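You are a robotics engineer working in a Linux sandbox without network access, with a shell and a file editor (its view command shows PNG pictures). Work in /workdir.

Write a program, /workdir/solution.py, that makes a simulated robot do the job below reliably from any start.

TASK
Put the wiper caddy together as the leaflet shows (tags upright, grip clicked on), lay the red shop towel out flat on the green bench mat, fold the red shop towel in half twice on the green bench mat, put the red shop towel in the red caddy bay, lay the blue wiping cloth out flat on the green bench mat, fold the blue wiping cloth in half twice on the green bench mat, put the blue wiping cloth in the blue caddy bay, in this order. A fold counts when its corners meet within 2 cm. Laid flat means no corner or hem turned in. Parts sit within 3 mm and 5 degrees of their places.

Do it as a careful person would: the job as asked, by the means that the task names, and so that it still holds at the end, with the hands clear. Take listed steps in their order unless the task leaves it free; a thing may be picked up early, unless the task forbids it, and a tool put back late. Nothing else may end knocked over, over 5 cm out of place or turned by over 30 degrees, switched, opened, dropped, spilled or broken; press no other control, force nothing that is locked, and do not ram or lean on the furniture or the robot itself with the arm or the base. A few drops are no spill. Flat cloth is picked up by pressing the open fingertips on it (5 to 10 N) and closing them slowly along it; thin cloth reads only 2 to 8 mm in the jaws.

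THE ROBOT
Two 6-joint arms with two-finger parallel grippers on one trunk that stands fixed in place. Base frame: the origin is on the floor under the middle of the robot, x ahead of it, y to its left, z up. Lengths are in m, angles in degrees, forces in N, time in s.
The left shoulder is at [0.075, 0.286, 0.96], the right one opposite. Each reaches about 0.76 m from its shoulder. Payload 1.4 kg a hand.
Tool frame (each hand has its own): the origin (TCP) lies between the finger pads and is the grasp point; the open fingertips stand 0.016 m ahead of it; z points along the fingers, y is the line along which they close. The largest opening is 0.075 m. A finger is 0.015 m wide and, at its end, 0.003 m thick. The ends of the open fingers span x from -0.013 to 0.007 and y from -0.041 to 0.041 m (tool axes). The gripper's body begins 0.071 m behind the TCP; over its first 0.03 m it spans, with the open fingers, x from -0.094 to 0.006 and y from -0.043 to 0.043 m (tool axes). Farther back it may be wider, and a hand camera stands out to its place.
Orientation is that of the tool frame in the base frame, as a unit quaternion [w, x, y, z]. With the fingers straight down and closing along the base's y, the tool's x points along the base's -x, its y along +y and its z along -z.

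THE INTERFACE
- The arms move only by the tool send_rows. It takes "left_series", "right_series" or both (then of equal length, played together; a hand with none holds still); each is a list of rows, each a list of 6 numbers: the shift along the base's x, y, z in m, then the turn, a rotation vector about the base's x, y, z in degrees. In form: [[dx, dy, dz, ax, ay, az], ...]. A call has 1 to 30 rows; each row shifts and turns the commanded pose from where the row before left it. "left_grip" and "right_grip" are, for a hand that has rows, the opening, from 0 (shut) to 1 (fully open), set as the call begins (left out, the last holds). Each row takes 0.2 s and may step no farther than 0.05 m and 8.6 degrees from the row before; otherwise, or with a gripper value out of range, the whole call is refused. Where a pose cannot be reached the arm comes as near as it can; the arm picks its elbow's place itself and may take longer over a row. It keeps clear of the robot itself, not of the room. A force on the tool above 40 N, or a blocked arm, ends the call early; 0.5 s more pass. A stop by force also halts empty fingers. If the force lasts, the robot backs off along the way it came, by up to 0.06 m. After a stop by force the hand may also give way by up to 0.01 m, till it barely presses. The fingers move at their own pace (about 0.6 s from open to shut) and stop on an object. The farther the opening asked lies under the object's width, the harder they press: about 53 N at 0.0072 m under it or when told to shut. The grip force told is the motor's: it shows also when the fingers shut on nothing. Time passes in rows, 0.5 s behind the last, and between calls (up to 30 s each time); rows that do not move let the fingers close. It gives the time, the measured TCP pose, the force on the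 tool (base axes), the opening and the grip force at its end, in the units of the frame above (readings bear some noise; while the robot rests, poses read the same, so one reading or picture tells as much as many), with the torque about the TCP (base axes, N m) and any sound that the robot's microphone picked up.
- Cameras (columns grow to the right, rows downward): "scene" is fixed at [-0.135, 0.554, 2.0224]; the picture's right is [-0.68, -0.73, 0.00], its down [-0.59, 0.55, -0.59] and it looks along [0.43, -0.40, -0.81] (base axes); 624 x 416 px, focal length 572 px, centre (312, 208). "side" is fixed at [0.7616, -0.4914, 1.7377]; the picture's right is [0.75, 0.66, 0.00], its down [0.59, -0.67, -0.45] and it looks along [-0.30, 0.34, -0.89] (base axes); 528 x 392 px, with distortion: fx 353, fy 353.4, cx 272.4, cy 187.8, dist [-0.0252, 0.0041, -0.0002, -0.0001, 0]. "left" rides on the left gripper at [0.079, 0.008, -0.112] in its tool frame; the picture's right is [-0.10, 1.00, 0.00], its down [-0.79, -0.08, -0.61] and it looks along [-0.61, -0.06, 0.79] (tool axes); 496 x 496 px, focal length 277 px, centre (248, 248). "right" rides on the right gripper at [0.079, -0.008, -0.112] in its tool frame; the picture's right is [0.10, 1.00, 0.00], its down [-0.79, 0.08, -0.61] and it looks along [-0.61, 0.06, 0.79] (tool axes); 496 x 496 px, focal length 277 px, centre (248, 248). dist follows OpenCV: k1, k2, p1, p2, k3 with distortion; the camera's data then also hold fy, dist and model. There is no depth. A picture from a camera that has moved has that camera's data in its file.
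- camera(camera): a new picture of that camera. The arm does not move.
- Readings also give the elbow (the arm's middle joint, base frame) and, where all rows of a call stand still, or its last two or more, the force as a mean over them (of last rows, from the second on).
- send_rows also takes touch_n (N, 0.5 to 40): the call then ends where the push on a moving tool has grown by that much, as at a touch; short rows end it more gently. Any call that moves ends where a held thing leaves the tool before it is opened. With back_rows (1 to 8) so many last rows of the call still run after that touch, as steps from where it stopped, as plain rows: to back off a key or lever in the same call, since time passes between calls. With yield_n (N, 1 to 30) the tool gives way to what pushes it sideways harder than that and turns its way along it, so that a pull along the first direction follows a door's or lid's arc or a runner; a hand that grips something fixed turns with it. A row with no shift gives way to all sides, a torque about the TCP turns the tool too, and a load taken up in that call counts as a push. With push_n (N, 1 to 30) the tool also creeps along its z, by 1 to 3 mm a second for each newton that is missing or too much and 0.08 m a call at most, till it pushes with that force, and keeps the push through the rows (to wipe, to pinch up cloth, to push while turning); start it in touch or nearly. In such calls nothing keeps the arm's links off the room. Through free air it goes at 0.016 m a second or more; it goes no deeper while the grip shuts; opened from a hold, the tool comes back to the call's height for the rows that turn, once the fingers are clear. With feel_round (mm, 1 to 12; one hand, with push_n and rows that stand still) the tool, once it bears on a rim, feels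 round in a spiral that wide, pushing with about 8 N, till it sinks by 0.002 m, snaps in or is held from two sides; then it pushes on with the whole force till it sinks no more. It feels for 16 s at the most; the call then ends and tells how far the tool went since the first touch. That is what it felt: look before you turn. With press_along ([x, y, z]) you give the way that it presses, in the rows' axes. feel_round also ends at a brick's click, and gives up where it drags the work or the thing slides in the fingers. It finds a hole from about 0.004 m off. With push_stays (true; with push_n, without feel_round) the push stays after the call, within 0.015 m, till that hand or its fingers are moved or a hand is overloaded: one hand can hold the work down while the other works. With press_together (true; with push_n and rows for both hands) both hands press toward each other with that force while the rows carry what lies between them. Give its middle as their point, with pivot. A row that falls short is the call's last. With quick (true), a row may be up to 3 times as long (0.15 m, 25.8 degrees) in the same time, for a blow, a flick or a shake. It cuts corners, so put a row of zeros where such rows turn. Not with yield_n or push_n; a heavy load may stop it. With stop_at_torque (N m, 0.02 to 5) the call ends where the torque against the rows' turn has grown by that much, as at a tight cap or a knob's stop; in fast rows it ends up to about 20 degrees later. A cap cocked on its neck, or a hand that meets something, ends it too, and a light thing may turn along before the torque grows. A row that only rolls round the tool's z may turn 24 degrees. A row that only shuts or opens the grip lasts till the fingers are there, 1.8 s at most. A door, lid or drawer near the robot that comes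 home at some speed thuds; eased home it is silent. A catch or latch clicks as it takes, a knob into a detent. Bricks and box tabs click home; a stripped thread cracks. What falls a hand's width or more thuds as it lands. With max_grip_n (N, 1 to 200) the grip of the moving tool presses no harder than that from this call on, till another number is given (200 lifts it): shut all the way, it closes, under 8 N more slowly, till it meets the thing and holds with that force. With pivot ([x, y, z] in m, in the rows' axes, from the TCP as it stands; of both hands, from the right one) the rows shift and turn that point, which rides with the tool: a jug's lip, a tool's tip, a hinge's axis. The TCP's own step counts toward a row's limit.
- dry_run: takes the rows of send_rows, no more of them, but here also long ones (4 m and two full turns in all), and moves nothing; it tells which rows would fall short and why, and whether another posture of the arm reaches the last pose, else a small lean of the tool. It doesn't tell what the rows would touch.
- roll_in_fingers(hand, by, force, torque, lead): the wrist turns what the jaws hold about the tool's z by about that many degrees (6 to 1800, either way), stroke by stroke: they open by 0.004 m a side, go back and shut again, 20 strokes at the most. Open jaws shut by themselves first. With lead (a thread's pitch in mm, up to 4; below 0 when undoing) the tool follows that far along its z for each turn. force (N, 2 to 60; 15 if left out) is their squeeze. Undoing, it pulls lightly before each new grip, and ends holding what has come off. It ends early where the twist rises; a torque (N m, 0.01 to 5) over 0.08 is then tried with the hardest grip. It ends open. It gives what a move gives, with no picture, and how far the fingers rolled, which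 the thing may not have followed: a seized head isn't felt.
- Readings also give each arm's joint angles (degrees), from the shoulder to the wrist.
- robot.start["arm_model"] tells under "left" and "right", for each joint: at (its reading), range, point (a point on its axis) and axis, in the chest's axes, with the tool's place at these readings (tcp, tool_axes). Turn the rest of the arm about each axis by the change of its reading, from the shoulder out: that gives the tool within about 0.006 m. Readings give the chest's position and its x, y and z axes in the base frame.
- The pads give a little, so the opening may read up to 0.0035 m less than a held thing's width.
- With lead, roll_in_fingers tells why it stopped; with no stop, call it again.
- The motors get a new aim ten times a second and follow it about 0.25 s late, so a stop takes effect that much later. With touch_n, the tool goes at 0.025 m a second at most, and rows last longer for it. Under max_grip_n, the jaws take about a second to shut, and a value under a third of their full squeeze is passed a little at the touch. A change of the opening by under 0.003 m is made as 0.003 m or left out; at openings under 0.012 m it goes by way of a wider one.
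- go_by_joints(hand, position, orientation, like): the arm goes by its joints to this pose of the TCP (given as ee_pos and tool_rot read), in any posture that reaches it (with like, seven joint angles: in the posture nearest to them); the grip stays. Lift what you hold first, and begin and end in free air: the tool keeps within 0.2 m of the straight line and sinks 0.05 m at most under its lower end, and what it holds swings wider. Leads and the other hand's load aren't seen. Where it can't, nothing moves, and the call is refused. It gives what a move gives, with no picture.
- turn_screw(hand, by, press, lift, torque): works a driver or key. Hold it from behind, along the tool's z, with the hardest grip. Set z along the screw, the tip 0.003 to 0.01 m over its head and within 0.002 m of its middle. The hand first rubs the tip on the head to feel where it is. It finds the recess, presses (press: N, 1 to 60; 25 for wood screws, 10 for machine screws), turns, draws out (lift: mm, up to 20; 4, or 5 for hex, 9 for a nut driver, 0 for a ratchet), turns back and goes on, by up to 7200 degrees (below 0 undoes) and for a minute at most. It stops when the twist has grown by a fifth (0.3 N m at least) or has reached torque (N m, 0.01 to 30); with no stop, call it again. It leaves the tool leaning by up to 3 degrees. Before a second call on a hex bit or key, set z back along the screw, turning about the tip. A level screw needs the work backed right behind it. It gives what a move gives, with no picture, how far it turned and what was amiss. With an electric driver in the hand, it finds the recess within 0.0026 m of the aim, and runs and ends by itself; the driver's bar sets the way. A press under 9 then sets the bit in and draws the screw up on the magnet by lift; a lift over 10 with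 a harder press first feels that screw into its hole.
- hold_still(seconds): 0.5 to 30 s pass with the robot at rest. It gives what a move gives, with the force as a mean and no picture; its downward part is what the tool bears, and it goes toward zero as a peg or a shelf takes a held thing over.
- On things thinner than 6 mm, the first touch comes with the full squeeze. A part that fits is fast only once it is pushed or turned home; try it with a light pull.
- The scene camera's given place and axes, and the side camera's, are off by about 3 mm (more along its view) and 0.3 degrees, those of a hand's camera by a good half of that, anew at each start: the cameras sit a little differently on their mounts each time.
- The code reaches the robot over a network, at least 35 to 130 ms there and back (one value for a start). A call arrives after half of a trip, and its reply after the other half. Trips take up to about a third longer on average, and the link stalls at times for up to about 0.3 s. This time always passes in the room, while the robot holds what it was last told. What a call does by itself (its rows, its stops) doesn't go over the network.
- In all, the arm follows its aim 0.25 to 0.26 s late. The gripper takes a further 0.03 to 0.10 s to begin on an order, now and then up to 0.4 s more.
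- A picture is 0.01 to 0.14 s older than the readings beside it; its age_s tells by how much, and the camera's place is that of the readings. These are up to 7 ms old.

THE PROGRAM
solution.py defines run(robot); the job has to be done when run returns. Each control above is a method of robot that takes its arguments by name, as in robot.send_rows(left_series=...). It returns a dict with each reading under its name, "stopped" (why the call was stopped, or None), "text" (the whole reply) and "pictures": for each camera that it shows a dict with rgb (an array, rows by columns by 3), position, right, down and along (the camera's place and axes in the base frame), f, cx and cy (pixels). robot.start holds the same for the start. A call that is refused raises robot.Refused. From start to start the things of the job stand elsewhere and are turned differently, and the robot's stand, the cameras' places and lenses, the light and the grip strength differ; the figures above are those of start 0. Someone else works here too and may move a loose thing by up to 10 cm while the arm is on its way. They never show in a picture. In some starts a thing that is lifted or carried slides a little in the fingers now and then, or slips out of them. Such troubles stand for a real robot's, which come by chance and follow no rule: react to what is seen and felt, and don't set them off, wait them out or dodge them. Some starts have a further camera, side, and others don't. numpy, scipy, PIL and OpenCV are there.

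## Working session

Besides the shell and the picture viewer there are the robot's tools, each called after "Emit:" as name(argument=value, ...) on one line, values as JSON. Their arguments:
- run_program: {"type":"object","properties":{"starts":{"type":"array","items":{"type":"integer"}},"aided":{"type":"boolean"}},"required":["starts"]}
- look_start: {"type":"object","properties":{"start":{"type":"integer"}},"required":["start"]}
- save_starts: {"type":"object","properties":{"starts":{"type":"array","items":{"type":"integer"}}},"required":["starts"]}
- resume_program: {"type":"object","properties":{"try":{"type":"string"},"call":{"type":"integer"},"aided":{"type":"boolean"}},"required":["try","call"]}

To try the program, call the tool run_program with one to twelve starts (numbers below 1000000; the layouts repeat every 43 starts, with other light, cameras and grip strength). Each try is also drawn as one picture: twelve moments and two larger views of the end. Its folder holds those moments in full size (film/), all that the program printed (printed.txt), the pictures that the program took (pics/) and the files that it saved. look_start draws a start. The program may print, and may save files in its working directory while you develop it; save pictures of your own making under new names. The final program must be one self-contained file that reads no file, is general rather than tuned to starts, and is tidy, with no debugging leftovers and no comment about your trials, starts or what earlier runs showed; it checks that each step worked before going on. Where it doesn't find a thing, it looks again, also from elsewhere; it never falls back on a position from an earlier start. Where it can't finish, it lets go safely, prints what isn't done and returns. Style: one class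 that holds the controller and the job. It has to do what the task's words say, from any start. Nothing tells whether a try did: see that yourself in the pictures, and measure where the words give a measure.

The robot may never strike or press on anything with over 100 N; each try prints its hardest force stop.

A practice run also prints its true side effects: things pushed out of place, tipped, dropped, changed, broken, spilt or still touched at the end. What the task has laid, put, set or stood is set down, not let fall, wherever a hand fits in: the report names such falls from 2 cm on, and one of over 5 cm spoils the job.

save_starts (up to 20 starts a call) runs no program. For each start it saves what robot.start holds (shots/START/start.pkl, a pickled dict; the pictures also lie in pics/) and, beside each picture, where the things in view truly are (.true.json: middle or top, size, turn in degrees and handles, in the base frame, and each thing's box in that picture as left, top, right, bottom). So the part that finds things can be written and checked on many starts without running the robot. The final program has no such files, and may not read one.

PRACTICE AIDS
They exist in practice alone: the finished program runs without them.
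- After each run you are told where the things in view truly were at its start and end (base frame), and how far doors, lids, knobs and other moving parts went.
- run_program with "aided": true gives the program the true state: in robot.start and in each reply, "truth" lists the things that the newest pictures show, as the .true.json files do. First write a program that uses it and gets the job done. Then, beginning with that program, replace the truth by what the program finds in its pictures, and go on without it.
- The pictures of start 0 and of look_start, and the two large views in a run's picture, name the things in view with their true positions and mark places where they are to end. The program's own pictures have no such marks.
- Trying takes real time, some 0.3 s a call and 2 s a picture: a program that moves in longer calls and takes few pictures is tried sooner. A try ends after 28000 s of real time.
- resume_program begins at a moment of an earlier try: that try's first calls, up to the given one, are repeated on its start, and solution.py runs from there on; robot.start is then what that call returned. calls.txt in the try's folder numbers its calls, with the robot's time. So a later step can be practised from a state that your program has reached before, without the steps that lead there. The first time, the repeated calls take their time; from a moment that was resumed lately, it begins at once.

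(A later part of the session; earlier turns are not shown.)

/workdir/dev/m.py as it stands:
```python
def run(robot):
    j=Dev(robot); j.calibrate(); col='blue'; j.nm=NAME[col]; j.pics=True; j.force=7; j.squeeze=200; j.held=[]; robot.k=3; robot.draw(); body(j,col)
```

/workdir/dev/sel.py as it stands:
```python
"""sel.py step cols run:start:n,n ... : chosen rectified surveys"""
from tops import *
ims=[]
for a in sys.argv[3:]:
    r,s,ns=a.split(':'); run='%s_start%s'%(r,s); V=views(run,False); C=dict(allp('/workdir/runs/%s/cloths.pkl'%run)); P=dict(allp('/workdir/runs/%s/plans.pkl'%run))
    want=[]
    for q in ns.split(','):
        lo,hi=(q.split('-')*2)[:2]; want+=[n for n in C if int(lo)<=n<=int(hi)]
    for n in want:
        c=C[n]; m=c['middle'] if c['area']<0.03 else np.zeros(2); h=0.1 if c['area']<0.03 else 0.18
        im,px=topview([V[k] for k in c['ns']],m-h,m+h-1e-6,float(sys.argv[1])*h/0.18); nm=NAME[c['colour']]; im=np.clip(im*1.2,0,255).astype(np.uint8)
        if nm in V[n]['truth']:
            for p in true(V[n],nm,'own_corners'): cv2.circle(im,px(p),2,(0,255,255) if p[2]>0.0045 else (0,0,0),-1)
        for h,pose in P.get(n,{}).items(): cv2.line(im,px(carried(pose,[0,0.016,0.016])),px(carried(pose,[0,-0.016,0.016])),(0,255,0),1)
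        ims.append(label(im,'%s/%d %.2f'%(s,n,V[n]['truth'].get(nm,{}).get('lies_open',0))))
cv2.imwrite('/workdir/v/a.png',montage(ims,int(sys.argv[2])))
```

```bash
cd /workdir; cat src/50_fold.py; cat exp/batch042.py; cat exp/common.py
```

```text
    # ------------------------------------------------------------ spreading a cloth

    def draw_out(self, cloth):
        """Lift a heap by a jutting corner and trail it across the mat; gives the places where it was let go."""
        hand = 'left' if cloth['middle'][1] > 0.0 else 'right'
        choices = []
        for corner in cloth['corners']:
            for cost, poses, _ in self.pinch_stances(hand, cloth, corner['point'] + 0.02 * corner['inward'], 0.05)[:1]:
                merit = length(corner['point'] - cloth['middle']) + 0.06 * corner_merit(corner) - 0.012 * cost
                choices.append((merit + self.random.normal(0, 0.005), poses[0]))
        if not choices:
            raise RuntimeError(f"the {cloth['colour']} cloth is out of reach")
        pose = max(choices, key=lambda choice: choice[0])[1]
        self.park(OTHER[hand])
        self.plan({hand: pose})
        if self.pinch(cloth, {hand: pose}, 0.05):
            side = SIDE[hand]
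            route = [at_height(0.6 * cloth['middle'] + 0.4 * pose[0][:2], 0.4), (0, -0.13 * side, 0.41),
                     (0, 0.12 * side, 0.06), (0, 0.16 * side, 0.026)]
            self.move({hand: [self.reach_down(hand, point) for point in route]})
        self.let_go([hand], 0.05)
        return [self.tips(hand)[:2]]

    def plan_lay(self, cloth, handled):
        """Both hands' poses for pinching the ends of a hem, one not handled just now if possible,
        and the way along x (1 or -1) that this hem faces; None if there is no such pair."""
        hems = [(merit * 0.45 ** sum(any(length(end['point'] - place) < 0.07 for place in handled) for end in ends), *ends)
                for merit, *ends in likely_hems(cloth)]
        best, plan = 0, None
        for merit, a, b in sorted(hems, key=lambda hem: -hem[0])[:5]:
            along = unit(b['point'] - a['point'])
            inward = np.array([-along[1], along[0]])
            ends = [end['point'] + 0.018 * end['inward'] + (PINCH_WIDTH / 2 + self.H - 0.013) * inward for end in (a, b)]
            for left, right in (ends, ends[::-1]):
                if merit > best and abs(wrap(heading(left - right) - 90)) < (100 if cloth['area'] < 0.045 else 55):
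                    poses, cost = self.best_stance({
                        'left': self.pinch_stances('left', cloth, left, PINCH_WIDTH, heading(right - left)),
                        'right': self.pinch_stances('right', cloth, right, PINCH_WIDTH, heading(left - right))})
                    if merit / (1 + 0.1 * cost) > best:
                        best = merit / (1 + 0.1 * cost)
                        plan = {hand: path[0] for hand, path in poses.items()}, np.sign(cross(inward, right - left))
        return plan

    def lay_out(self, grips, way):
        """Lift the cloth by the ends of a hem, pull that taut, trail the cloth onto the mat
        and wipe the hem flat; gives the places where it was let go."""
        self.plan(grips)
        if not self.pinch(grips, PINCH_WIDTH):
            self.put_down(HANDS)
            return [pose[0][:2] for pose in grips.values()]
        line = self.tips('left') - self.tips('right')
        swing = wrap(90 - heading(line))
        yaws = {hand: np.clip(self.wrist_state(hand, grips[hand])[3] + swing + 28 * SIDE[hand], -85, 85) - 28 * SIDE[hand]
                for hand in HANDS}
        leans = {'left': 16 * (yaws['left'] < -60), 'right': 6 * (yaws['right'] > 60)}
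        middle = np.array([np.clip(0.4 - self.bench[0][0], -0.018, 0.018), 0.01 + max(0, length(line) - 0.25) / 2, 0])
        ahead, hanging, width = way * X, CLOTH_SIDE - PINCH_WIDTH - self.H, min(length(line), 0.3)
        trail = dict.fromkeys(HANDS, 0)

        def step(along, height, tilt=0, opening=0.0, force=None):
            poses = {}
            for hand in HANDS:
                point = middle + along * ahead + SIDE[hand] * width / 2 * Y
                across = (tipped(tilt * ahead) @ hand_rotation(yaws[hand]))[:, 1]
                finger = across * np.sign(across @ ahead) * opening / 2
                pose = self.over_cloth(hand, point - finger, height - finger[2], yaws[hand], leans[hand], tilt * ahead)
                poses[hand] = shifted(pose if force is None else self.pushing(hand, pose, force), trail[hand])
            return poses

        self.follow([{hand: shifted(self.aim(hand), 0.08 * Z) for hand in HANDS}, step(-0.08, hanging + 0.07)])
        trail = {hand: self.trail(hand) * [1, 0, 1] for hand in HANDS}
        for _ in range(5):
            width += 0.025
            self.follow([step(-0.08, hanging + 0.07)], speed=0.1)
            reached = length(self.tips('left') - self.tips('right'))
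            if width - reached > 0.015 or width > 0.3:
                break
        width = reached + 0.012
        say('PINCH width', round(reached, 3), [self.opening(hand) for hand in HANDS], way, yaws)
        if self.brush == 2:
            self.follow([step(0.07, hanging + 0.05), step(0.07, hanging + 0.015), step(0.0, hanging - 0.045),
                         step(-0.15, hanging - 0.045), step(-0.17, hanging + 0.03)])
        if self.brush:
            self.follow([step(-0.17, hanging + 0.04), step(-0.17, hanging + 0.015), step(-0.11, hanging - 0.045),
                         step(0.06, hanging - 0.045), step(0.07, hanging + 0.05)])
        landing = hanging - CLOTH_SIDE / 2 - 0.45 * self.H - 0.0165
        self.follow([step(-0.17, hanging + 0.06), step(-0.17, hanging + 0.015), step(-0.125, hanging - 0.02),
                     step(landing - 0.025, self.H + 0.025, -15), step(landing, self.H + 0.008, -15)], speed=0.18)
        trail = {hand: self.trail(hand) * [1, 0, 1] for hand in HANDS}
        down, wiping = landing - self.sweep, 4 * (0.7 * ahead - Z)
        self.follow([step(down, 0.002, -15), step(down, 0, 0, 0, -4 * Z), step(down, 0, self.tilt + 8, 0.005, -4 * Z)], speed=0.04, spin=25)
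        self.follow([step(down + 0.04, 0, self.tilt, 0.064, wiping), step(CLOTH_SIDE / 2 - self.H, 0, self.tilt - 1, 0.064, wiping)],
                    speed=0.04, openings=dict.fromkeys(HANDS, 0.06))
        self.follow([{hand: shifted(self.pose(hand), rise * Z) for hand in HANDS} for rise in (0.015, 0.08)], speed=0.12)
        return [np.array([0.11 * way, 0.12 * side]) for side in (1, -1)]

    def stretch(self, tips, side):
        """Slide both corners of a hem outward to where they belong; tells whether the hands could reach them."""
        first, second, third, fourth = np.roll(tips, -side, 0)
        along = unit(second - first + third - fourth)
        outward = np.array([along[1], -along[0]])
        middle = (third + fourth) / 2
        middle = middle + max(CLOTH_SIDE - 0.003, CLOTH_SIDE / 2 - 0.012 - middle @ outward) * outward
        lines = [(tip - 0.007 * (way * along + outward), middle + way * (CLOTH_SIDE / 2 - 0.002) * along)
                 for tip, way in ((first, -1), (second, 1))]
        lines.sort(key=lambda line: -line[0] @ [outward[1], 1])
        return self.stroke(dict(zip(HANDS, lines)))

    # ------------------------------------------------------------ folding and stowing

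    def fold_once(self, cloth):
        """Lift the flat cloth by the middle of its left and right hems, and trail it onto the mat away from the robot."""
        corners = cloth_corners(cloth)
        ends = {'left': corners[:2].mean(0) - [self.lead, 0], 'right': corners[2:].mean(0) - [self.lead, 0]}
        inward = {hand: unit(ends[OTHER[hand]] - ends[hand]) for hand in HANDS}
        grips = self.best_stance({hand: self.stances(hand, [(0, heading(inward[hand]), [ends[hand] + 0.017 * inward[hand]])], PINCH_WIDTH)
                                  for hand in HANDS})[0]
        if grips is None:
            return False
        self.plan({hand: path[0] for hand, path in grips.items()})
        if not self.pinch(cloth, {hand: path[0] for hand, path in grips.items()}):
            return self.put_down(HANDS)
        width = length(self.tips('left') - self.tips('right'))
        hanging, spine = (CLOTH_SIDE - PINCH_WIDTH) / 2, np.clip(0.455 - self.bench[0][0], -0.02, 0.12)
        trail = dict.fromkeys(HANDS, 0)

        def step(along, height, tilt=0, stretch=0.012):
            return {hand: shifted(self.over_cloth(hand, (spine + along, 0.015 + SIDE[hand] * (width + stretch) / 2), height,
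                                                  -90 * SIDE[hand], 11 + 7 * SIDE[hand], tilt * X), trail[hand]) for hand in HANDS}

        self.follow([{hand: shifted(self.aim(hand), 0.11 * Z) for hand in HANDS}, step(-hanging - 0.045, hanging + 0.02)], speed=0.12)
        self.shot('up1')
        trail = {hand: self.trail(hand) * [1, 0, 1] for hand in HANDS}
        self.follow([step(-hanging - 0.04, hanging + 0.006), step(0.01 - hanging, hanging - 0.015),
                     step(-0.03, 0.03, 35), step(0, 0.006, 35)], speed=0.1)
        held = self.holds_cloth(HANDS)
        self.follow([step(0, 0.009, 35, 0)], openings=dict.fromkeys(HANDS, 0.016), rest=1)
        self.follow([step(0.02, 0.025, 35, 0), step(0.02, 0.1, 18, 0)], speed=0.1)
        return held

    def take_hems(self, colour, hem, ahead):
        """Pinch both hems of the strip with the left hand; gives the place, or None if that failed.
        A pinch catches only the layers that it touches, so the upper hem is first pushed back off the lower one."""
        def at(inside, height=0.0):
            return self.over_cloth('left', hem + inside * ahead, height, heading(ahead), 20)

        self.hover({'left': at(0.016)}, PINCH_WIDTH)
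        for attempt in range(6):
            trail = self.trail('left')
            lower, upper = hem_edges(self.picture('left'), colour, hem, ahead)
            if not -0.02 < lower < 0.025:
                break
            if upper - lower < 0.0095:
                self.press({'left': at(upper + 0.017)}, 2)
                self.move({'left': shifted(self.pushing('left', at(lower + 0.035), 2 * (0.6 * ahead - Z)), trail)}, speed=0.04)
                for _ in range(4):
                    lower, upper = hem_edges(self.picture('left'), colour, hem, ahead)
                    if upper - lower > 0.0137 + 0.001 * attempt:
                        break
                    self.shift(['left'], min(0.005, 0.0155 + 0.001 * attempt + lower - upper) * ahead, speed=0.04)
                self.move({'left': [shifted(self.pose('left'), 0.012 * Z), at(upper - 0.002, 0.012)]}, speed=0.08)
                continue
            inside = max(upper - 0.004, lower + 0.008)
            self.press({'left': at(inside)}, PINCH_FORCE)
            self.set_fingers({'left': 0.0})
            self.move({'left': at(inside, 0.02)}, speed=0.08, openings={'left': 0.0})
            view = self.picture('left')
            below = hem + (lower + 0.004) * ahead + np.linspace(-0.01, 0.01, 9)[:, None] * np.cross(Z, ahead)
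            say('PINCHH', self.opening('left'), sample(view[colour], project(view, below))); self.corners('hem')
            if self.holds_cloth(['left']) and sample(view[colour], project(view, below)).mean() < 0.8:
                return hem + inside * ahead
            self.press({'left': at(inside)}, 2)
            self.set_fingers({'left': PINCH_WIDTH})
            self.move({'left': [shifted(self.pose('left'), 0.012 * Z), at(inside, 0.014)]}, speed=0.08)
        self.shift(['left'], 0.08 * Z)
        return None

    def fold_again(self, cloth):
        """Lift the strip by the middle of its hems and of its spine, and trail it onto the mat toward the right."""
        corners = np.c_[cloth_corners(cloth), np.full(4, CLOTH_TOP)]
        left = unit(corners[0] + corners[1] - corners[2] - corners[3])
        ahead, yaw = np.cross(left, Z), heading(left) - 90
        stances = self.stances('right', [(0, yaw, [corners[::3].mean(0) - 0.028 * ahead])], PINCH_WIDTH)
        if not stances:
            return False
        far = stances[0][1][0]
        self.park('right')
        hem = self.take_hems(cloth['colour'], corners[1:3].mean(0), ahead)
        if hem is None:
            return False
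        turns = sorted(itertools.product(range(0, 56, 5), range(0, 46, 5), range(-30, 31, 15)),
                       key=lambda choice: np.hypot(choice[0], choice[1] - 20) + 0.7 * abs(choice[2]))
        aside = (shifted(self.on_cloth(hem, tipped(tilt * left) @ hand_rotation(yaw + skew, lean)), 0.005 * Z)
                 for tilt, lean, skew in turns)
        aside = next((pose for pose in aside if self.room('left', pose) > 2 and self.arm_gap({'left': pose, 'right': far}) > 0.014
                      and self.trunk_gap('left', pose) > 0.025 and self.gap_to_things('left', pose, 0) > 0.008), None)
        if aside is None:
            say('PINCH no room')
            return self.put_down(['left'])
        self.move({'left': [shifted(self.aim('left'), -0.01 * Z), aside],
                   'right': [shifted(far, 0.03 * ahead - 0.15 * left + 0.15 * Z), shifted(far, 0.015 * ahead - 0.05 * left + 0.03 * Z)]},
                  openings={'right': PINCH_WIDTH + 0.002})
        self.move({'right': shifted(far, 0.016 * Z)}, speed=0.1)
        self.press({'right': far}, PINCH_FORCE + 1)
        self.set_fingers({'right': 0.0})
        say('PINCHS', self.opening('right'), self.wrist_state('left', aside).round(), self.wrist_state('right', far).round()); self.shot('spine', ['right'])
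        if not self.holds_cloth(HANDS):
            return self.put_down(HANDS)
        width, middle = length(self.tips('right') - self.tips('left')), (self.tips('right') + self.tips('left')) / 2
        hanging, end = (CLOTH_SIDE - PINCH_WIDTH) / 2, 0.015

        def step(along, height, tilt, stretch=0.012):
            return {'left': self.over_cloth('left', (middle[0] - (width + stretch) / 2, end - along), height, 0, 20, (45 - tilt) * Y),
                    'right': self.over_cloth('right', (middle[0] + (width + stretch) / 2, end - along), height, 0, 2, -tilt * Y)}

        self.follow([step(end - middle[1], 0.03, 15), step(end - middle[1], 0.11, 23), step(-hanging - 0.05, hanging + 0.02, 30)],
                    speed=0.1, openings=dict.fromkeys(HANDS, 0.0))
        self.shot('up2')
        self.follow([step(-hanging - 0.045, hanging + 0.006, 30), step(0.015 - hanging, hanging - 0.02, 30),
                     step(-0.03, 0.03, 42), step(0, 0.008, 42)], speed=0.1)
        held = self.holds_cloth(HANDS)
        self.follow([step(0, 0.011, 42, 0)], openings=dict.fromkeys(HANDS, 0.02), rest=1)
        self.follow([step(0.025, 0.025, 42, 0), step(0.025, 0.1, 30, 0)], speed=0.1)
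        return held

    def scoop(self, cloth):
        """Slide a finger of the right hand under the spine of the folded cloth and grip all its layers."""
        corners = np.c_[cloth_corners(cloth), np.full(4, MAT_TOP)]
        spine, left = corners[2:].mean(0), unit(corners[0] + corners[1] - corners[2] - corners[3])

        def blade(inside, height, tilt, opening=0.05):
            rotation = tipped(-tilt * left) @ hand_rotation(heading(left) - 90)
            return spine + inside * left + height * Z + rotation @ [0, opening / 2 + 0.003, -FINGERTIP - 0.002], rotation

        tilt = next((tilt for tilt in range(66, 44, -3) if self.room('right', blade(-0.007, 0, tilt)) > 2
                     and self.gap_to_things('right', blade(-0.007, 0, tilt), 0.05) > 0.004), None)
        if tilt is None:
            return False
        self.park('left')
        self.move({'right': [blade(-0.007, 0.09, tilt), blade(-0.007, 0.008, tilt)]}, openings={'right': 0.05}, max_grip_n=200)
        trail = self.trail('right')
        self.move({'right': shifted(blade(-0.007, -0.003, tilt), trail)}, speed=0.03)
        off = self.pose('right')[0] - blade(-0.007, 0, tilt)[0]
        say('PINCH scoop', tilt, trail, off); self.shot('scoop', ['right'])
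        trail[2] += off[2]
        self.move({'right': [shifted(blade(inside, height, tilt), trail) for inside, height in ((-0.004, 0.0015), (self.deep, 0.003))]}, speed=0.06)
        self.shot('in', ['right'])
        self.move({'right': shifted(blade(self.deep, 0.014, tilt - 8), trail)}, speed=0.06)
        self.move({'right': shifted(blade(self.deep + 0.002, 0.026, tilt - 16, 0.0), trail)}, speed=0.05, openings={'right': 0.0}, rest=1)
        say('PINCHE', self.opening('right')); self.shot('shut', ['right'])
        if not self.holds_cloth(['right']):
            return self.put_down(['right'])
        self.move({'right': [blade(0.05, 0.08, 25, 0.0), blade(0.07, 0.16, 10, 0.0), blade(0.0, 0.25, 0, 0.0)]}, speed=0.14)
        return True

    def stow(self, cloth):
        """Carry the folded cloth by its spine, and trail it into its bay over the wall away from the mat."""
        if not self.scoop(cloth):
            return False

        def step(y, height, tilt=0):
            point = carried(self.caddy, [BAY_X[cloth['colour']] - 0.003, y, 0])
            return {'right': self.over_cloth('right', point, height, heading(self.caddy[1][:, 0]), 14, tilt * self.caddy[1][:, 1])}

        self.follow([step(0.06, 0.25), step(-0.135, 0.23), step(-0.135, 0.16)], speed=0.15)
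        self.shot('over', ['right', 'scene'])
        self.follow([step(-0.085, 0.145, 10), step(-0.03, 0.115, 25)], speed=0.08)
        self.shot('rim', ['right', 'scene'])
        self.follow([step(0.005, 0.06, 25), step(0.035, 0.03, 12), step(0.055, 0.014, 0)], speed=0.08)
        self.shot('down', ['right', 'scene'])
        held = self.holds_cloth(['right'])
        self.follow([step(0.055, 0.016)], openings={'right': 0.022}, rest=1)
        self.follow([step(0.052, 0.04), step(0.04, 0.16)], speed=0.1)
        return held
def run(robot):
    j=Dev(robot); j.calibrate(); j.mark('cal')
    s=int(os.getcwd().split('start')[-1]); col=('red','blue')[s%2]; j.nm=NAME[col]; j.random=np.random.default_rng(s)
    j.lead=(0.0,0.003,0.006)[s%3]; say('VAR',col,j.lead)
    t=j.robot.truth['carry grip']; j.parts={'grip':(at_height(j.true('carry grip'),0),turn(Z,t['yaw']))} if 'mock' not in os.getcwd() else {}
    body(j,col,400)
def body(j,col,T):
    t0=j.reading['time']; folds=None; handled=j.draw_out(j.whole_cloth(col,[])); st=0
    while True:
        cloth=j.survey(col); tips,blunt,short,dent=hem_faults(cloth)
        if folds is not None: folds=next((n for n in (folds+1,folds) if 0<n<3 and lies_folded(cloth,n,0.01)),None)
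        if folds is None and blunt.max()<0.007 and abs(short).max()<0.01 and dent.max()<0.008: folds=0
        if j.reading['time']>t0+T-40*(folds is None): break
        if folds is None:
            if cloth['area']>0.058 and st<2 and blunt.max()<0.011:
                need=short+dent+0.5*(np.roll(short,1)+np.roll(short,-1))+[0,0.008,0,0.008]; st+=1
                say('ACT stretch',need.argmax())
                if j.stretch(tips,need.argmax()): continue
            j.H,j.sweep=((0.010,0.014),(0.014,0.016),(0.019,0.026))[j.random.integers(3)]; j.brush=int(j.random.integers(3))*(cloth['area']>0.045); st=0
            plan=j.plan_lay(cloth,handled); say('ACT lay',j.H,j.brush,plan and plan[1])
            handled=j.lay_out(*plan) if plan else j.draw_out(cloth)
        elif folds==0: j.pics=True; say('ACT fold1'); j.fold_once(cloth)
        elif folds==1: say('ACT fold2'); j.fold_again(cloth)
        else: break
def last_cloth(run,n):
    with open('/workdir/runs/%s/cloths.pkl'%run,'rb') as f:
        while True:
            k,c=pickle.load(f)
            if k==n: return c
def bay_look(j,col):
    j.move({'right':j.view_pose('right',carried(j.caddy,[BAY_X[col],0,0]),0.3)},openings={'right':0}); j.picture('right'); j.corners('bay')
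```

```bash
cd /workdir; cat src/20_core.py
```

```text
class CaddyJob:
    """The controller for both arms, and the job that it does with them."""

    def __init__(self, robot):
        self.robot = robot
        self.reading = robot.start
        self.bench = (BENCH_HEIGHT * Z, np.eye(3))
        self.caddy = self.leaflet = None
        self.parts = {}
        self.overview = []
        self.random = np.random.default_rng(0)
        self.command = {hand: self.read_pose(hand) for hand in HANDS}
        self.joints = {hand: arm_joints(hand, self.command[hand])[0] for hand in HANDS}
        self.play = {hand: np.zeros(6) for hand in HANDS}
        self.error = {hand: np.zeros(len(ERROR_SPREAD)) for hand in HANDS}
        self.doubt = {hand: np.diag(ERROR_SPREAD ** 2) for hand in HANDS}
        self.mount_shift = {hand: np.zeros(3) for hand in HANDS}
        self.mount = {hand: compose(inverse(self.read_pose(hand)), self.given_camera(robot.start['pictures'][hand]))
                      for hand in HANDS}
        self.gains = dict.fromkeys(robot.start['pictures'])
        self.fixed = {name: None for name in robot.start['pictures'] if name not in HANDS}

    # ------------------------------------------------------------ where the hands are

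    def read_pose(self, hand):
        """The tool's pose in the base frame as the motors tell it."""
        w, x, y, z = self.reading[hand + '_tool_rot']
        return np.array(self.reading[hand + '_ee_pos'], float), Rotation.from_quat([x, y, z, w]).as_matrix()

    def to_bench(self, hand, pose):
        """Where the tool truly is when the motors read this pose."""
        error = error_terms(hand, pose, self.play[hand]) @ self.error[hand]
        return compose(inverse(self.bench), nudged(pose, error))

    def to_motors(self, hand, pose, rounds=2):
        """What the motors read when the tool truly has this pose."""
        read = true = compose(self.bench, pose)
        for _ in range(rounds):
            read = nudged(true, -error_terms(hand, read, self.play[hand]) @ self.error[hand])
        return read

    def pose(self, hand):
        return self.to_bench(hand, self.read_pose(hand))

    def aim(self, hand):
        return self.to_bench(hand, self.command[hand])

    def trail(self, hand):
        """How far the tool lags behind its command."""
        return self.aim(hand)[0] - self.pose(hand)[0]

    def opening(self, hand):
        return self.reading[hand + '_opening']

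    def shoulder(self, hand):
        return carried(inverse(self.bench), ARM_FOOT * [1, SIDE[hand], 1])

    def bearing(self, hand, point):
        return heading(point - self.shoulder(hand))

    def room(self, hand, pose):
        """The least room, in degrees, that a joint has left at this pose."""
        return np.degrees(arm_joints(hand, self.to_motors(hand, pose, 1))[1])

    def within_reach(self, hand, pose, room=2.0, ahead=0.0):
        """The pose, leaning toward or away from the shoulder as little as the arm needs,
        about the point that lies so far ahead of the TCP."""
        read = self.to_motors(hand, pose, 1)
        axis = np.radians(toward(self.bearing(hand, pose[0] - pose[1] @ WRIST_TO_TCP) - 90))
        best = -np.inf, 0
        for lean in sorted(range(-40, 91, 2), key=abs):
            leaning = nudged(read, np.r_[0, 0, 0, lean * self.bench[1] @ axis], carried(read, ahead * Z))
            left = np.degrees(arm_joints(hand, leaning)[1])
            if left >= min(room, best[0] + 0.5):
                best = left, lean
            if left >= room:
                break
        return nudged(pose, np.r_[0, 0, 0, best[1] * axis], carried(pose, ahead * Z))

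    def balls(self, hand, pose):
        centres, radii = arm_balls(hand, compose(self.bench, pose))
        return carried(inverse(self.bench), centres), radii

    def trunk_gap(self, hand, pose):
        centres, radii = arm_balls(hand, compose(self.bench, pose))
        return (np.maximum(centres[:, 0] - TRUNK_FRONT, centres[:, 2] - TRUNK_TOP) - radii)[:len(HAND_BALLS) + 2].min()

    def pushing(self, hand, pose, force):
        """The command under which the soft joints hold this pose while the fingertips exert the force."""
        axes, points, tool = arm_axes(hand, arm_joints(hand, self.to_motors(hand, pose))[0])
        give = np.cross(axes, carried(tool, FINGERTIP * Z) - points) @ (self.bench[1] @ force) / JOINT_STIFFNESS
        return self.to_bench(hand, nudged(tool, give @ np.c_[np.cross(axes, tool[0] - points), axes]))

    def arm_gap(self, poses):
        """The least distance between the two arms; a hand that is not named stays where it is."""
        return ball_gap(*[self.balls(hand, poses.get(hand) or self.pose(hand)) for hand in HANDS])

    def clear_of_each_other(self, poses):
        """The poses, leaning apart about their fingertips as little as the arms need."""
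        for lean in range(0, 50, 2):
            leaning = {hand: nudged(pose, np.r_[0, 0, 0, np.radians(lean) * toward(-90 - 75 * SIDE[hand])],
                                    carried(pose, FINGERTIP * Z)) for hand, pose in poses.items()}
            if self.arm_gap(leaning) > 0.012:
                return leaning
        return poses

    def reach_down(self, hand, point, yaw=None, room=4.0):
        """The most upright pose at a point; the yaw follows the arm unless it is given."""
        point = np.asarray(point, float)
        yaw = self.bearing(hand, point) if yaw is None else yaw
        return self.within_reach(hand, (point, hand_rotation(yaw)), room)

    def tips(self, hand):
        return carried(self.pose(hand), FINGERTIP * Z)

    def tips_pose(self, hand, point, rotation):
        """A pose with the fingertips at a point, as near the rotation as the arm can reach."""
        return self.within_reach(hand, (point - FINGERTIP * rotation[:, 2], rotation), 4.0, FINGERTIP)

    # ------------------------------------------------------------ moving

    def send(self, paths, openings=None, **options):
        """Run the hands through poses given as the motors read them; tells whether they got through."""
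        count = len(next(iter(paths.values())))
        for part in np.array_split(np.arange(count), -(-count // 30)):
            poses = {hand: [self.command[hand]] + [path[i] for i in part] for hand, path in paths.items()}
            arguments = dict(options)
            for hand, path in poses.items():
                arguments[hand + '_series'] = [np.r_[b[0] - a[0], np.degrees(to_rotvec(b[1] @ a[1].T))].tolist()
                                               for a, b in zip(path, path[1:])]
            for hand, width in (openings or {}).items():
                arguments[hand + '_grip'] = float(np.clip(width / FULL_OPENING, 0, 1))
            self.note(self.robot.send_rows(**arguments))
            short = re.search(r'\brows? (\d+)', self.reading['text'])
            for hand, path in poses.items():
                if 'lies on the row' in self.reading['text']:
                    line = [nudged(a, share * np.r_[b[0] - a[0], to_rotvec(b[1] @ a[1].T)])
                            for a, b in zip(path, path[1:]) for share in np.linspace(0, 1, 21)]
                    self.command[hand] = min(line, key=lambda pose: length(pose[0] - self.reading[hand + '_ee_pos']))
                elif self.reading['stopped'] or hand + ' hand out of reach' in self.reading['text']:
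                    self.command[hand] = self.read_pose(hand)
                else:
                    self.command[hand] = path[min(int(short.group(1)), len(part))] if short else path[-1]
            if self.reading['stopped'] or short:
                return False
        return True

    def note(self, reading):
        """Take in a reading, and follow on which side of its backlash each joint lies."""
        self.reading = reading
        for hand in HANDS:
            q = arm_joints(hand, self.read_pose(hand))[0]
            self.play[hand] = np.clip(self.play[hand] + (q - self.joints[hand]) / 0.004, -1, 1)
            self.joints[hand] = q

    def wrist_state(self, hand, pose):
        """Swing and yaw of a pose, the yaw counted so that the wrist never has to pass its stop."""
        swing, yaw = swing_and_yaw(pose[1])
        middle = self.bearing(hand, pose[0] - pose[1] @ WRIST_TO_TCP)
        return np.r_[np.degrees(swing), middle + wrap(yaw - middle)]

    def move(self, goals, speed=0.2, spin=38.0, openings=None, rest=0, **options):
        """Move each hand in straight lines to its pose, or through its list of poses."""
        routes = {hand: [self.aim(hand)] + (goal if isinstance(goal, list) else [goal]) for hand, goal in goals.items()}
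        paths = {hand: [] for hand in routes}
        for leg in range(len(next(iter(routes.values()))) - 1):
            ends = {hand: [np.r_[pose[0], self.wrist_state(hand, pose)] for pose in route[leg:leg + 2]]
                    for hand, route in routes.items()}
            seconds = max(max(length(b[:3] - a[:3]) / speed, length(b[3:] - a[3:]) / spin) for a, b in ends.values())
            rows = int(seconds / 0.2 + 0.98) or 1
            for row in range(rows):
                poses = {}
                for hand, (a, b) in ends.items():
                    state = a + (b - a) * (row + 1) / rows
                    rotation = from_rotvec(np.radians(state[3:6])) @ hand_rotation(state[6])
                    out = (state[:3] - self.shoulder(hand)) * [1, 1, 0]
                    position = state[:3] + max(0, NEAREST_REACH - length(out)) * unit(out)
                    poses[hand] = self.within_reach(hand, (position, rotation), 1.0)
                for hand, pose in self.clear_of_each_other(poses).items():
                    paths[hand].append(self.inside_stops(hand, self.to_motors(hand, pose)))
        paths = self.subdivided(paths, 3 if options.get('quick') else 1)
        return self.send({hand: path + path[-1:] * rest for hand, path in paths.items()}, openings, **options)

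    @staticmethod
    def inside_stops(hand, pose):
        q, room = arm_joints(hand, pose)
        return pose if room >= 0 else arm_axes(hand, np.clip(q, *JOINT_RANGE.T))[2]

    def move_on(self, goals, **options):
        """A short move that allows for how far each tool now trails its command."""
        trail = {hand: twist_between(self.pose(hand), self.aim(hand)) for hand in goals}
        return self.move({hand: [nudged(pose, trail[hand]) for pose in (goal if isinstance(goal, list) else [goal])]
                          for hand, goal in goals.items()}, **options)

    def subdivided(self, paths, allowance):
        """The paths with further rows put in wherever a step is too long for one."""
        last = {hand: self.command[hand] for hand in paths}
        finer = {hand: [] for hand in paths}
        for poses in zip(*paths.values()):
            steps = {hand: np.r_[pose[0] - last[hand][0], to_rotvec(pose[1] @ last[hand][1].T)]
                     for hand, pose in zip(paths, poses)}
            rows = 1 + int(max(max(length(s[:3]) / 0.049, length(s[3:]) / 0.148) for s in steps.values()) / allowance)
            for hand, step in steps.items():
                finer[hand] += [nudged(last[hand], step * (row + 1) / rows) for row in range(rows)]
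                last[hand] = finer[hand][-1]
        return finer

    def follow(self, steps, **options):
        """Move through steps, each of which gives a pose for every hand that takes part."""
        return self.move({hand: [step[hand] for step in steps] for hand in steps[0]}, **options)

    def shift(self, hands, shift, **options):
        return self.move({hand: shifted(self.aim(hand), shift) for hand in hands}, **options)

    def set_fingers(self, openings, rows=1, **options):
        return self.send({hand: [self.command[hand]] * rows for hand in openings}, openings, **options)

    def park_pose(self, hand):
        return self.reach_down(hand, at_height(self.shoulder(hand) + 0.24 * toward(35 * SIDE[hand]), 0.25))

    def park(self, *hands):
        self.move({hand: self.park_pose(hand) for hand in hands})

    # ------------------------------------------------------------ seeing

    @staticmethod
    def given_camera(picture):
        axes = np.array([picture['right'], picture['down'], picture['along']], float).T
        return np.array(picture['position'], float), Rotation.from_matrix(axes).as_matrix()

    def make_view(self, name, picture):
        """A picture with its colour masks and the best known place of its camera."""
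        lens = picture.get('dist')
        if self.gains[name] is None:
            self.gains[name] = white_balance(picture['rgb'])
        image = picture['rgb'].astype(np.float32) * (1 if self.gains[name] is None else self.gains[name])
        view = {'name': name, 'image': image, **colour_masks(image),
                'focus': np.array([picture['f'], picture.get('fy', picture['f'])], float),
                'centre': np.array([picture['cx'], picture['cy']], float) - 0.5,
                'lens': np.zeros(2) if lens is None else np.array(lens[:2], float)}
        if name in HANDS:
            view['tool'] = self.to_bench(name, compose(self.given_camera(picture), inverse(self.mount[name])))
            view['camera'] = compose(view['tool'], shifted(self.mount[name], self.mount_shift[name]))
        else:
            view['camera'] = self.fixed[name] or compose(inverse(self.bench), self.given_camera(picture))
        balls = [ball for hand in HANDS if hand != name for ball in zip(*self.balls(hand, self.pose(hand)))]
        view['clear'] = 1 - hidden_pixels(view, self.opening(name) if name in HANDS else 0, balls)
        return view

    def picture(self, name):
        return self.make_view(name, self.robot.camera(camera=name)['pictures'][name])

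    def look(self, hand):
        """A picture from a hand, placed by the mat and the caddy in it; the arm's error is learnt from that.
        A picture that shows the mat far from where it is expected is taken again, at last with that error in doubt."""
        if length(self.read_pose(hand)[0] - self.command[hand][0]) > 0.016:
            self.command[hand] = self.read_pose(hand)
        terms = np.kron(np.eye(2), self.bench[1].T) @ error_terms(hand, self.read_pose(hand), self.play[hand])
        for doubt in (self.doubt[hand], self.doubt[hand], self.doubt[hand] + np.diag(ERROR_SPREAD ** 2)):
            view = self.picture(hand)
            covariance = terms @ doubt @ terms.T + np.diag(POSE_NOISE ** 2)
            twist, information = self.register(view, view['tool'][0], covariance)
            if not view['astray']:
                view['tool'] = nudged(view['tool'], twist)
                spread = doubt @ terms.T
                gain = np.linalg.solve(np.eye(6) + information @ covariance, information)
                self.error[hand] = self.error[hand] + spread @ np.linalg.solve(covariance, twist)
                self.doubt[hand] = doubt - spread @ ((gain + gain.T) / 2) @ spread.T
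                break
            say('ASTRAY')
        return view

    def open_edges(self, view, colour):
        """The outline points of a colour that the caddy's walls and parts do not cause."""
        pixels = outline_points(view, view[colour])
        if self.caddy is None or not len(pixels):
            return pixels
        parts = covered(view, [box_corners(place, PART_SIZE[name]) for name, place in self.parts.items()])
        pixels = pixels[sample(parts, pixels) == 0]
        at_rim = carried(inverse(self.caddy), on_plane(view, pixels, CADDY_TOP))[:, :2]
        outside = (abs(at_rim) - CADDY_HALF).max(1)
        return pixels[outside > 0.015] if colour == 'green' else pixels[outside < -0.012]

    def register(self, view, about, covariance):
        """Fit the camera's place, and the caddy's, to the edges of the mat and the bays' coloured floors."""
        edges = {colour: self.open_edges(view, colour) for colour in ('green', 'red', 'blue')}

        def misfit(x):
            camera = nudged(view['camera'], x[:6], about)
            off = [rectangle_misfit(view, edges['green'], camera, (MAT_TOP * Z, np.eye(3)), MAT_HALF)]
            for colour in BAY_X if self.caddy else ():
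                caddy = nudged(self.caddy, np.array([x[6], x[7], 0, 0, 0, x[8]]))
                patch = compose(caddy, (np.array([BAY_X[colour], 0, PATCH_TOP]), np.eye(3)))
                off.append(rectangle_misfit(view, edges[colour], camera, patch, PATCH_HALF) + 0.2)
            return np.concatenate(off)

        joint = np.diag(np.r_[np.zeros(6), 0.002, 0.002, 0.01] ** 2)
        joint[:6, :6] = covariance
        widest = max(4.0, 1.5 * view['focus'][0] * np.sqrt(np.diag(covariance)[3:].max()))
        scales = np.r_[np.geomspace(widest, 0.7, int(4 * np.log(widest / 0.7))), 0.7]
        x, information, off = robust_fit(misfit, joint, scales)
        view['support'] = int((abs(off) < 1).sum())
        view['astray'] = view['support'] < 40 and len(edges['green']) > 100
        view['caddy moved'] = np.sign(abs(off[len(edges['green']):]) - 1.5).sum() > 25
        if view['support'] < 40:
            return np.zeros(6), np.zeros((6, 6))
        view['camera'] = nudged(view['camera'], x[:6], about)
        if self.caddy:
            self.caddy = nudged(self.caddy, np.array([x[6], x[7], 0, 0, 0, x[8]]))
        loose = information[6:, 6:] + np.linalg.inv(joint[6:, 6:])
        return x[:6], information[:6, :6] - information[:6, 6:] @ np.linalg.solve(loose, information[6:, :6])

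    @staticmethod
    def match_rectangles(views, rectangles, low, high, yaws):
        """The level pose that best lays coloured rectangles (colour, x of the middle, half size)
        over what the views show, and the share of them that is seen."""
        step = 0.006
        grid = level_grid(low, high, step, PATCH_TOP)
        seen = {colour: np.max([sample(view[colour], project(view, grid)) for view in views], 0).astype(np.float32)
                for colour, _, _ in rectangles}
        around = level_grid([-0.27, -0.27], [0.271, 0.271], step, 0.0)
        best = None
        for yaw in yaws:
            score = 0
            for colour, middle, half in rectangles:
                off = (abs((around @ turn(Z, yaw))[..., :2] - [middle, 0]) - half).max(-1)
                kernel = (off < 0) - 0.5 * ((off >= 0) & (off < 0.025))
                score = score + cv2.filter2D(seen[colour], -1, kernel / (off < 0).sum(), borderType=cv2.BORDER_CONSTANT)
            if best is None or score.max() > best[0]:
                best = score.max(), at_height(grid.reshape(-1, 3)[score.argmax()], 0.0), turn(Z, yaw)
        return best[1:], best[0] / len(rectangles)

    def find_mat(self):
        """Set the bench frame on the green mat."""
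        views = [self.picture(name) for name in self.fixed]
        for attempt in range(4):
            mat, share = self.match_rectangles(views, [('green', 0.0, MAT_HALF)], (0.0, -0.9), (1.0, 0.9), range(-42, 43, 3))
            if share > 0.75:
                break
            hand = HANDS[attempt % 2]
            self.move({hand: self.reach_down(hand, [0.35, 0.1 * SIDE[hand] * (attempt // 2 * 2 + 1), 0.36])})
            views.append(self.picture(hand))
            self.park(hand)
        else:
            raise RuntimeError('the green mat is not to be seen')
        edges = [outline_points(view, view['green'], 2) for view in views]

        def place(x):
            return nudged(mat, np.array([x[0], x[1], 0, 0, 0, x[2]]))

        def misfit(x):
            return np.concatenate([rectangle_misfit(view, pixels, view['camera'], shifted(place(x), MAT_TOP * Z), MAT_HALF)
                                   for view, pixels in zip(views, edges)])

        self.bench = compose(self.bench, place(robust_fit(misfit, np.diag([0.02, 0.02, 0.05]) ** 2, [8, 6, 4, 4])[0]))

    def find_caddy(self):
        """Find the caddy by the coloured floors of its bays; gives a view of it."""
        bays = [(colour, x, PATCH_HALF) for colour, x in BAY_X.items()]
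        for target in ((0.02, -0.25, 0), (0.1, -0.36, 0), (0.0, -0.14, 0)):
            self.fly({'right': self.view_pose('right', target, 0.46, 0, 14)})
            self.caddy = None
            caddy, share = self.match_rectangles([self.look('right')], bays, (-0.35, -0.7), (0.45, 0.7), range(-180, 180, 4))
            if share > 0.6:
                self.caddy = caddy
                return self.look('right')
        raise RuntimeError('the caddy is not to be seen')

    def view_pose(self, hand, target, distance, yaw=None, slant=8.0):
        """A pose from which the hand's camera sees the target clear of the fingers, slant degrees off plumb."""
        target = np.asarray(target, float)
        yaw = self.bearing(hand, target) if yaw is None else yaw
        sight = turn(Y, -14) @ Z
        for lean in sorted(range(-45, 70, 3), key=abs):
            rotation = turn(toward(self.bearing(hand, target) - 90), lean) @ hand_rotation(yaw, slant - 14)
            pose = target - rotation @ (distance * sight + self.mount[hand][0]), rotation
            if self.room(hand, pose) > 3 and length((pose[0] - self.shoulder(hand))[:2]) > NEAREST_REACH + 0.02:
                return pose
        return self.reach_down(hand, target + (distance - 0.1) * Z)

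    def calibrate(self):
        """Find the mat and the caddy, and learn each arm's and each camera's error from pictures of them."""
        self.park(*HANDS)
        self.find_mat()
        views = []
        for hand in HANDS:
            ahead = self.bearing(hand, np.zeros(3))
            for target, distance, yaw, slant in (((0, 0, 0), 0.46, 0, 14), ((0.02, 0, 0), 0.36, 55, 14),
                                                 ((-0.03, 0, 0), 0.34, -55, 14), ((0, 0.12 * SIDE[hand], 0), 0.36, 0, 35)):
                self.move({hand: self.view_pose(hand, target, distance, ahead + yaw, slant)})
                views.append(self.look(hand))
            if hand == 'left':
                self.park(hand)
        views = [views[0], views[4], self.find_caddy()]
        self.park('right')
        for name in self.fixed:
            view = self.picture(name)
            caddy = self.caddy
            self.register(view, view['camera'][0], np.diag([0.012] * 3 + [0.008] * 3) ** 2)
            self.fixed[name], self.caddy = view['camera'], caddy
            views.append(view)
        self.leaflet = search_leaflet(views)
```

```bash
cd /workdir; cat exp/r.py; cat dev/guard.py; cat dev/go.sh; cat build.sh; cd dev; python3 sel.py 0.0015 7 044:0:232 044:1:116,183,224 044:2:183,245 044:16:109,185 044:17:182,233
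```

```text
def pinch_stances(self, hand, cloth, target, width, yaw=None):
    ahead = self.bearing(hand, at_height(target, 0))
    first = ahead if yaw is None else ahead + wrap(yaw - ahead, 180)
    choices = []
    for off in range(-165, 181, 15):
        spot = pinch_spot(cloth, target, first + off, width)
        cost = length(spot - target) / 0.012 + abs(off) / 120 + (0 if yaw is None else abs(wrap(off, 180)) / 12)
        choices.append((cost, first + off, [spot]))
    return self.stances(hand, choices, width)
def plan_lay(self, cloth, handled):
    hems = [(merit * 0.45 ** sum(any(length(end['point'] - place) < 0.07 for place in handled) for end in ends), *ends)
            for merit, *ends in likely_hems(cloth)]
    best, plan = 0, None
    for merit, a, b in sorted(hems, key=lambda hem: -hem[0])[:5]:
        along = unit(b['point'] - a['point'])
        inward = np.array([-along[1], along[0]])
        ends = []
        for end, way in ((a, 1), (b, -1)):
            if self.style in 'BG': ends.append((end['point'] + 0.018 * end['inward'] + (PINCH_WIDTH / 2 + self.H - 0.013) * inward, heading(along)))
            if self.style == 'D': ends.append((end['point'] + 0.028 * end['inward'], heading(end['inward'])))
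            if self.style == 'E': ends.append((end['point'] + 0.016 * end['inward'] + 0.016 * way * along, heading(inward)))
        for (left, ly), (right, ry) in (ends, ends[::-1]):
            if merit > best and abs(wrap(heading(left - right) - 90)) < (100 if cloth['area'] < 0.045 else 55):
                poses, cost = self.best_stance({'left': self.pinch_stances('left', cloth, left, PINCH_WIDTH, ly),
                                                'right': self.pinch_stances('right', cloth, right, PINCH_WIDTH, ry)})
                if merit / (1 + 0.1 * cost) > best:
                    best = merit / (1 + 0.1 * cost)
                    plan = {hand: path[0] for hand, path in poses.items()}, np.sign(cross(inward, right - left))
    return plan
def lay_out(self, cloth, grips, way):
    self.plan(grips)
    if not self.pinch(cloth, grips):
        self.put_down(HANDS)
        return [pose[0][:2] for pose in grips.values()]
    line = self.tips('left') - self.tips('right')
    swing = wrap(90 - heading(line))
    yaws = {hand: np.clip(self.wrist_state(hand, grips[hand])[3] + swing + 28 * SIDE[hand], -85, 85) - 28 * SIDE[hand] for hand in HANDS}
    leans = {'left': 16 * (yaws['left'] < -60), 'right': 6 * (yaws['right'] > 60)}
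    middle = np.array([np.clip(0.41 - 0.01 * way - self.bench[0][0], -0.018, 0.02), 0.01 + max(0, length(line) - 0.25) / 2, 0])
    hanging = {'D': 0.24, 'E': 0.25}.get(self.style, CLOTH_SIDE - PINCH_WIDTH - self.H)
    ahead, width = way * X, min(length(line), 0.3)
    trail = dict.fromkeys(HANDS, 0)
    def step(along, height, tilt=0, wider=0.0, force=0.0):
        poses = {}
        for hand in HANDS:
            point = middle + along * ahead + SIDE[hand] * (width + wider) / 2 * Y
            pose = self.over_cloth(hand, point, height, yaws[hand], leans[hand], tilt * ahead)
            poses[hand] = shifted(self.pushing(hand, pose, -force * Z) if force else pose, trail[hand])
        return poses
    width -= {'D': 0.02, 'E': 0.03}.get(self.style, 0)
    self.follow([{hand: shifted(self.aim(hand), 0.08 * Z) for hand in HANDS}, step(-0.08, hanging + 0.06)])
    trail = {hand: self.trail(hand) * [1, 0, 1] for hand in HANDS}
    for _ in range(5):
        width += 0.025
        self.follow([step(-0.08, hanging + 0.06)], speed=0.1)
        reached = length(self.tips('left') - self.tips('right'))
        if width - reached > 0.015 or width > 0.3:
            break
    width = reached + 0.012
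    say('PINCH width', round(reached, 3), [self.opening(hand) for hand in HANDS], way, yaws)
    self.shot('hang')
    start = [step(-0.17, hanging + 0.05), step(-0.17, hanging + 0.015), step(-0.125, hanging - 0.02)]
    landing = hanging - CLOTH_SIDE / 2
    if self.style in 'DE':
        self.follow(start + [step(landing - 0.015, 0.035), step(landing, 0.014)], speed=0.18)
        trail = {hand: self.trail(hand) * [1, 0, 1] for hand in HANDS}
        self.follow([step(landing - 0.004, 0.001, 0, -0.008)] + [step(landing - 0.004, 0, 0, -0.008, self.wipe)] * int(self.wipe > 0), speed=0.04)
        self.shot('down', HANDS)
        self.follow([step(landing, 0.001, 0, 0.024, self.wipe)], speed=0.04, openings=dict.fromkeys(HANDS, 0.044), rest=1)
    elif self.style == 'B':
        self.follow(start + [step(landing - 0.025, self.H + 0.025, -40), step(landing, self.H + 0.008, -40)], speed=0.18)
        trail = {hand: self.trail(hand) * [1, 0, 1] for hand in HANDS}
        self.follow([step(landing - 0.014, 0.002, -40)], speed=0.04)
        self.shot('down', HANDS)
        self.follow([step(landing - 0.022, 0.012, -40, -0.01)], speed=0.04, openings=dict.fromkeys(HANDS, 0.018), rest=1)
    else:
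        self.follow(start + [step(landing + 0.03, self.H + 0.025, -20), step(landing + 0.06, self.H + 0.01, -20)], speed=0.18)
        trail = {hand: self.trail(hand) * [1, 0, 1] for hand in HANDS}
        self.follow([step(landing + 0.035, self.H - 0.015, -20), step(landing + 0.005, 0.012, -20)], speed=0.08)
        self.shot('down', HANDS)
        self.follow([step(landing + 0.005, 0.016, -20, -0.01)], speed=0.04, openings=dict.fromkeys(HANDS, 0.022), rest=1)
    self.follow([{hand: shifted(self.pose(hand), rise * Z) for hand in HANDS} for rise in (0.015, 0.08)], speed=0.12)
    return [np.array([0.11 * way, 0.12 * side]) for side in (1, -1)]
Dev.pinch_stances,Dev.plan_lay,Dev.lay_out=pinch_stances,plan_lay,lay_out
def run(robot):
    j=Dev(robot); j.calibrate(); j.mark('cal')
    s=int(os.getcwd().split('start')[-1]); col=('blue','red')[(s+('mock' in os.getcwd()))%2]; j.nm=NAME[col]; j.random=np.random.default_rng(s)
    say('VAR',col)
    t=j.robot.truth['carry grip']; j.parts={'grip':(at_height(j.true('carry grip'),0),turn(Z,t['yaw']))} if 'mock' not in os.getcwd() else {}
    body(j,col,420,s)
def body(j,col,T,k):
    t0=j.reading['time']; handled=j.draw_out(j.whole_cloth(col,[])); way=0
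    while True:
        cloth=j.survey(col); tips,blunt,short,dent=hem_faults(cloth)
        if j.reading['time']>t0+T: break
        flat=blunt.max()<0.007 and abs(short).max()<0.01 and dent.max()<0.008
        if way and not flat and cloth['area']>0.052 and blunt.max()<0.011 and short[[1,3]].max()<0.04:
            say('ACT stretch',int(2+way)); side,way=int(2+way),0
            if j.stretch(tips,side): continue
        k+=1; j.style='DBEGDBG'[k%7] if cloth['area']>0.055 else 'BD'[k%2]; j.H={'G':0.04}.get(j.style,0.012); j.wipe=2.5*int(j.random.integers(2))*(cloth['area']>0.055 and j.style in 'DE'); j.pics=cloth['area']>0.06 and j.random.random()<0.25
        plan=j.plan_lay(cloth,handled); way=plan[1] if plan else 0; say('ACT lay',j.style,int(j.wipe),way)
        handled=j.lay_out(cloth,*plan) if plan else j.draw_out(cloth)

_run = run
def run(robot):
    try: _run(robot)
    except Exception:
        say('CRASH', traceback.format_exc())
        if 'mock' in os.getcwd(): raise
cd /workdir; M=dev/m.py; grep -q "calibrate" exp/r.py && M=""
./build.sh "$@" exp/r.py $M && python3 dev/mock.py ${MS:-1} && ./build.sh "$@" exp/r.py dev/guard.py
#!/bin/bash
# usage: build.sh [experiment.py]   (no argument: the final program)
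cd /workdir
if [ -n "$1" ]; then cat src/[1-8]*.py dev/devtail.py "$@" > solution.py; else cat src/*.py > solution.py; fi
cat src/[1-8]*.py > dev/lib.py
python3 -m py_compile solution.py
```

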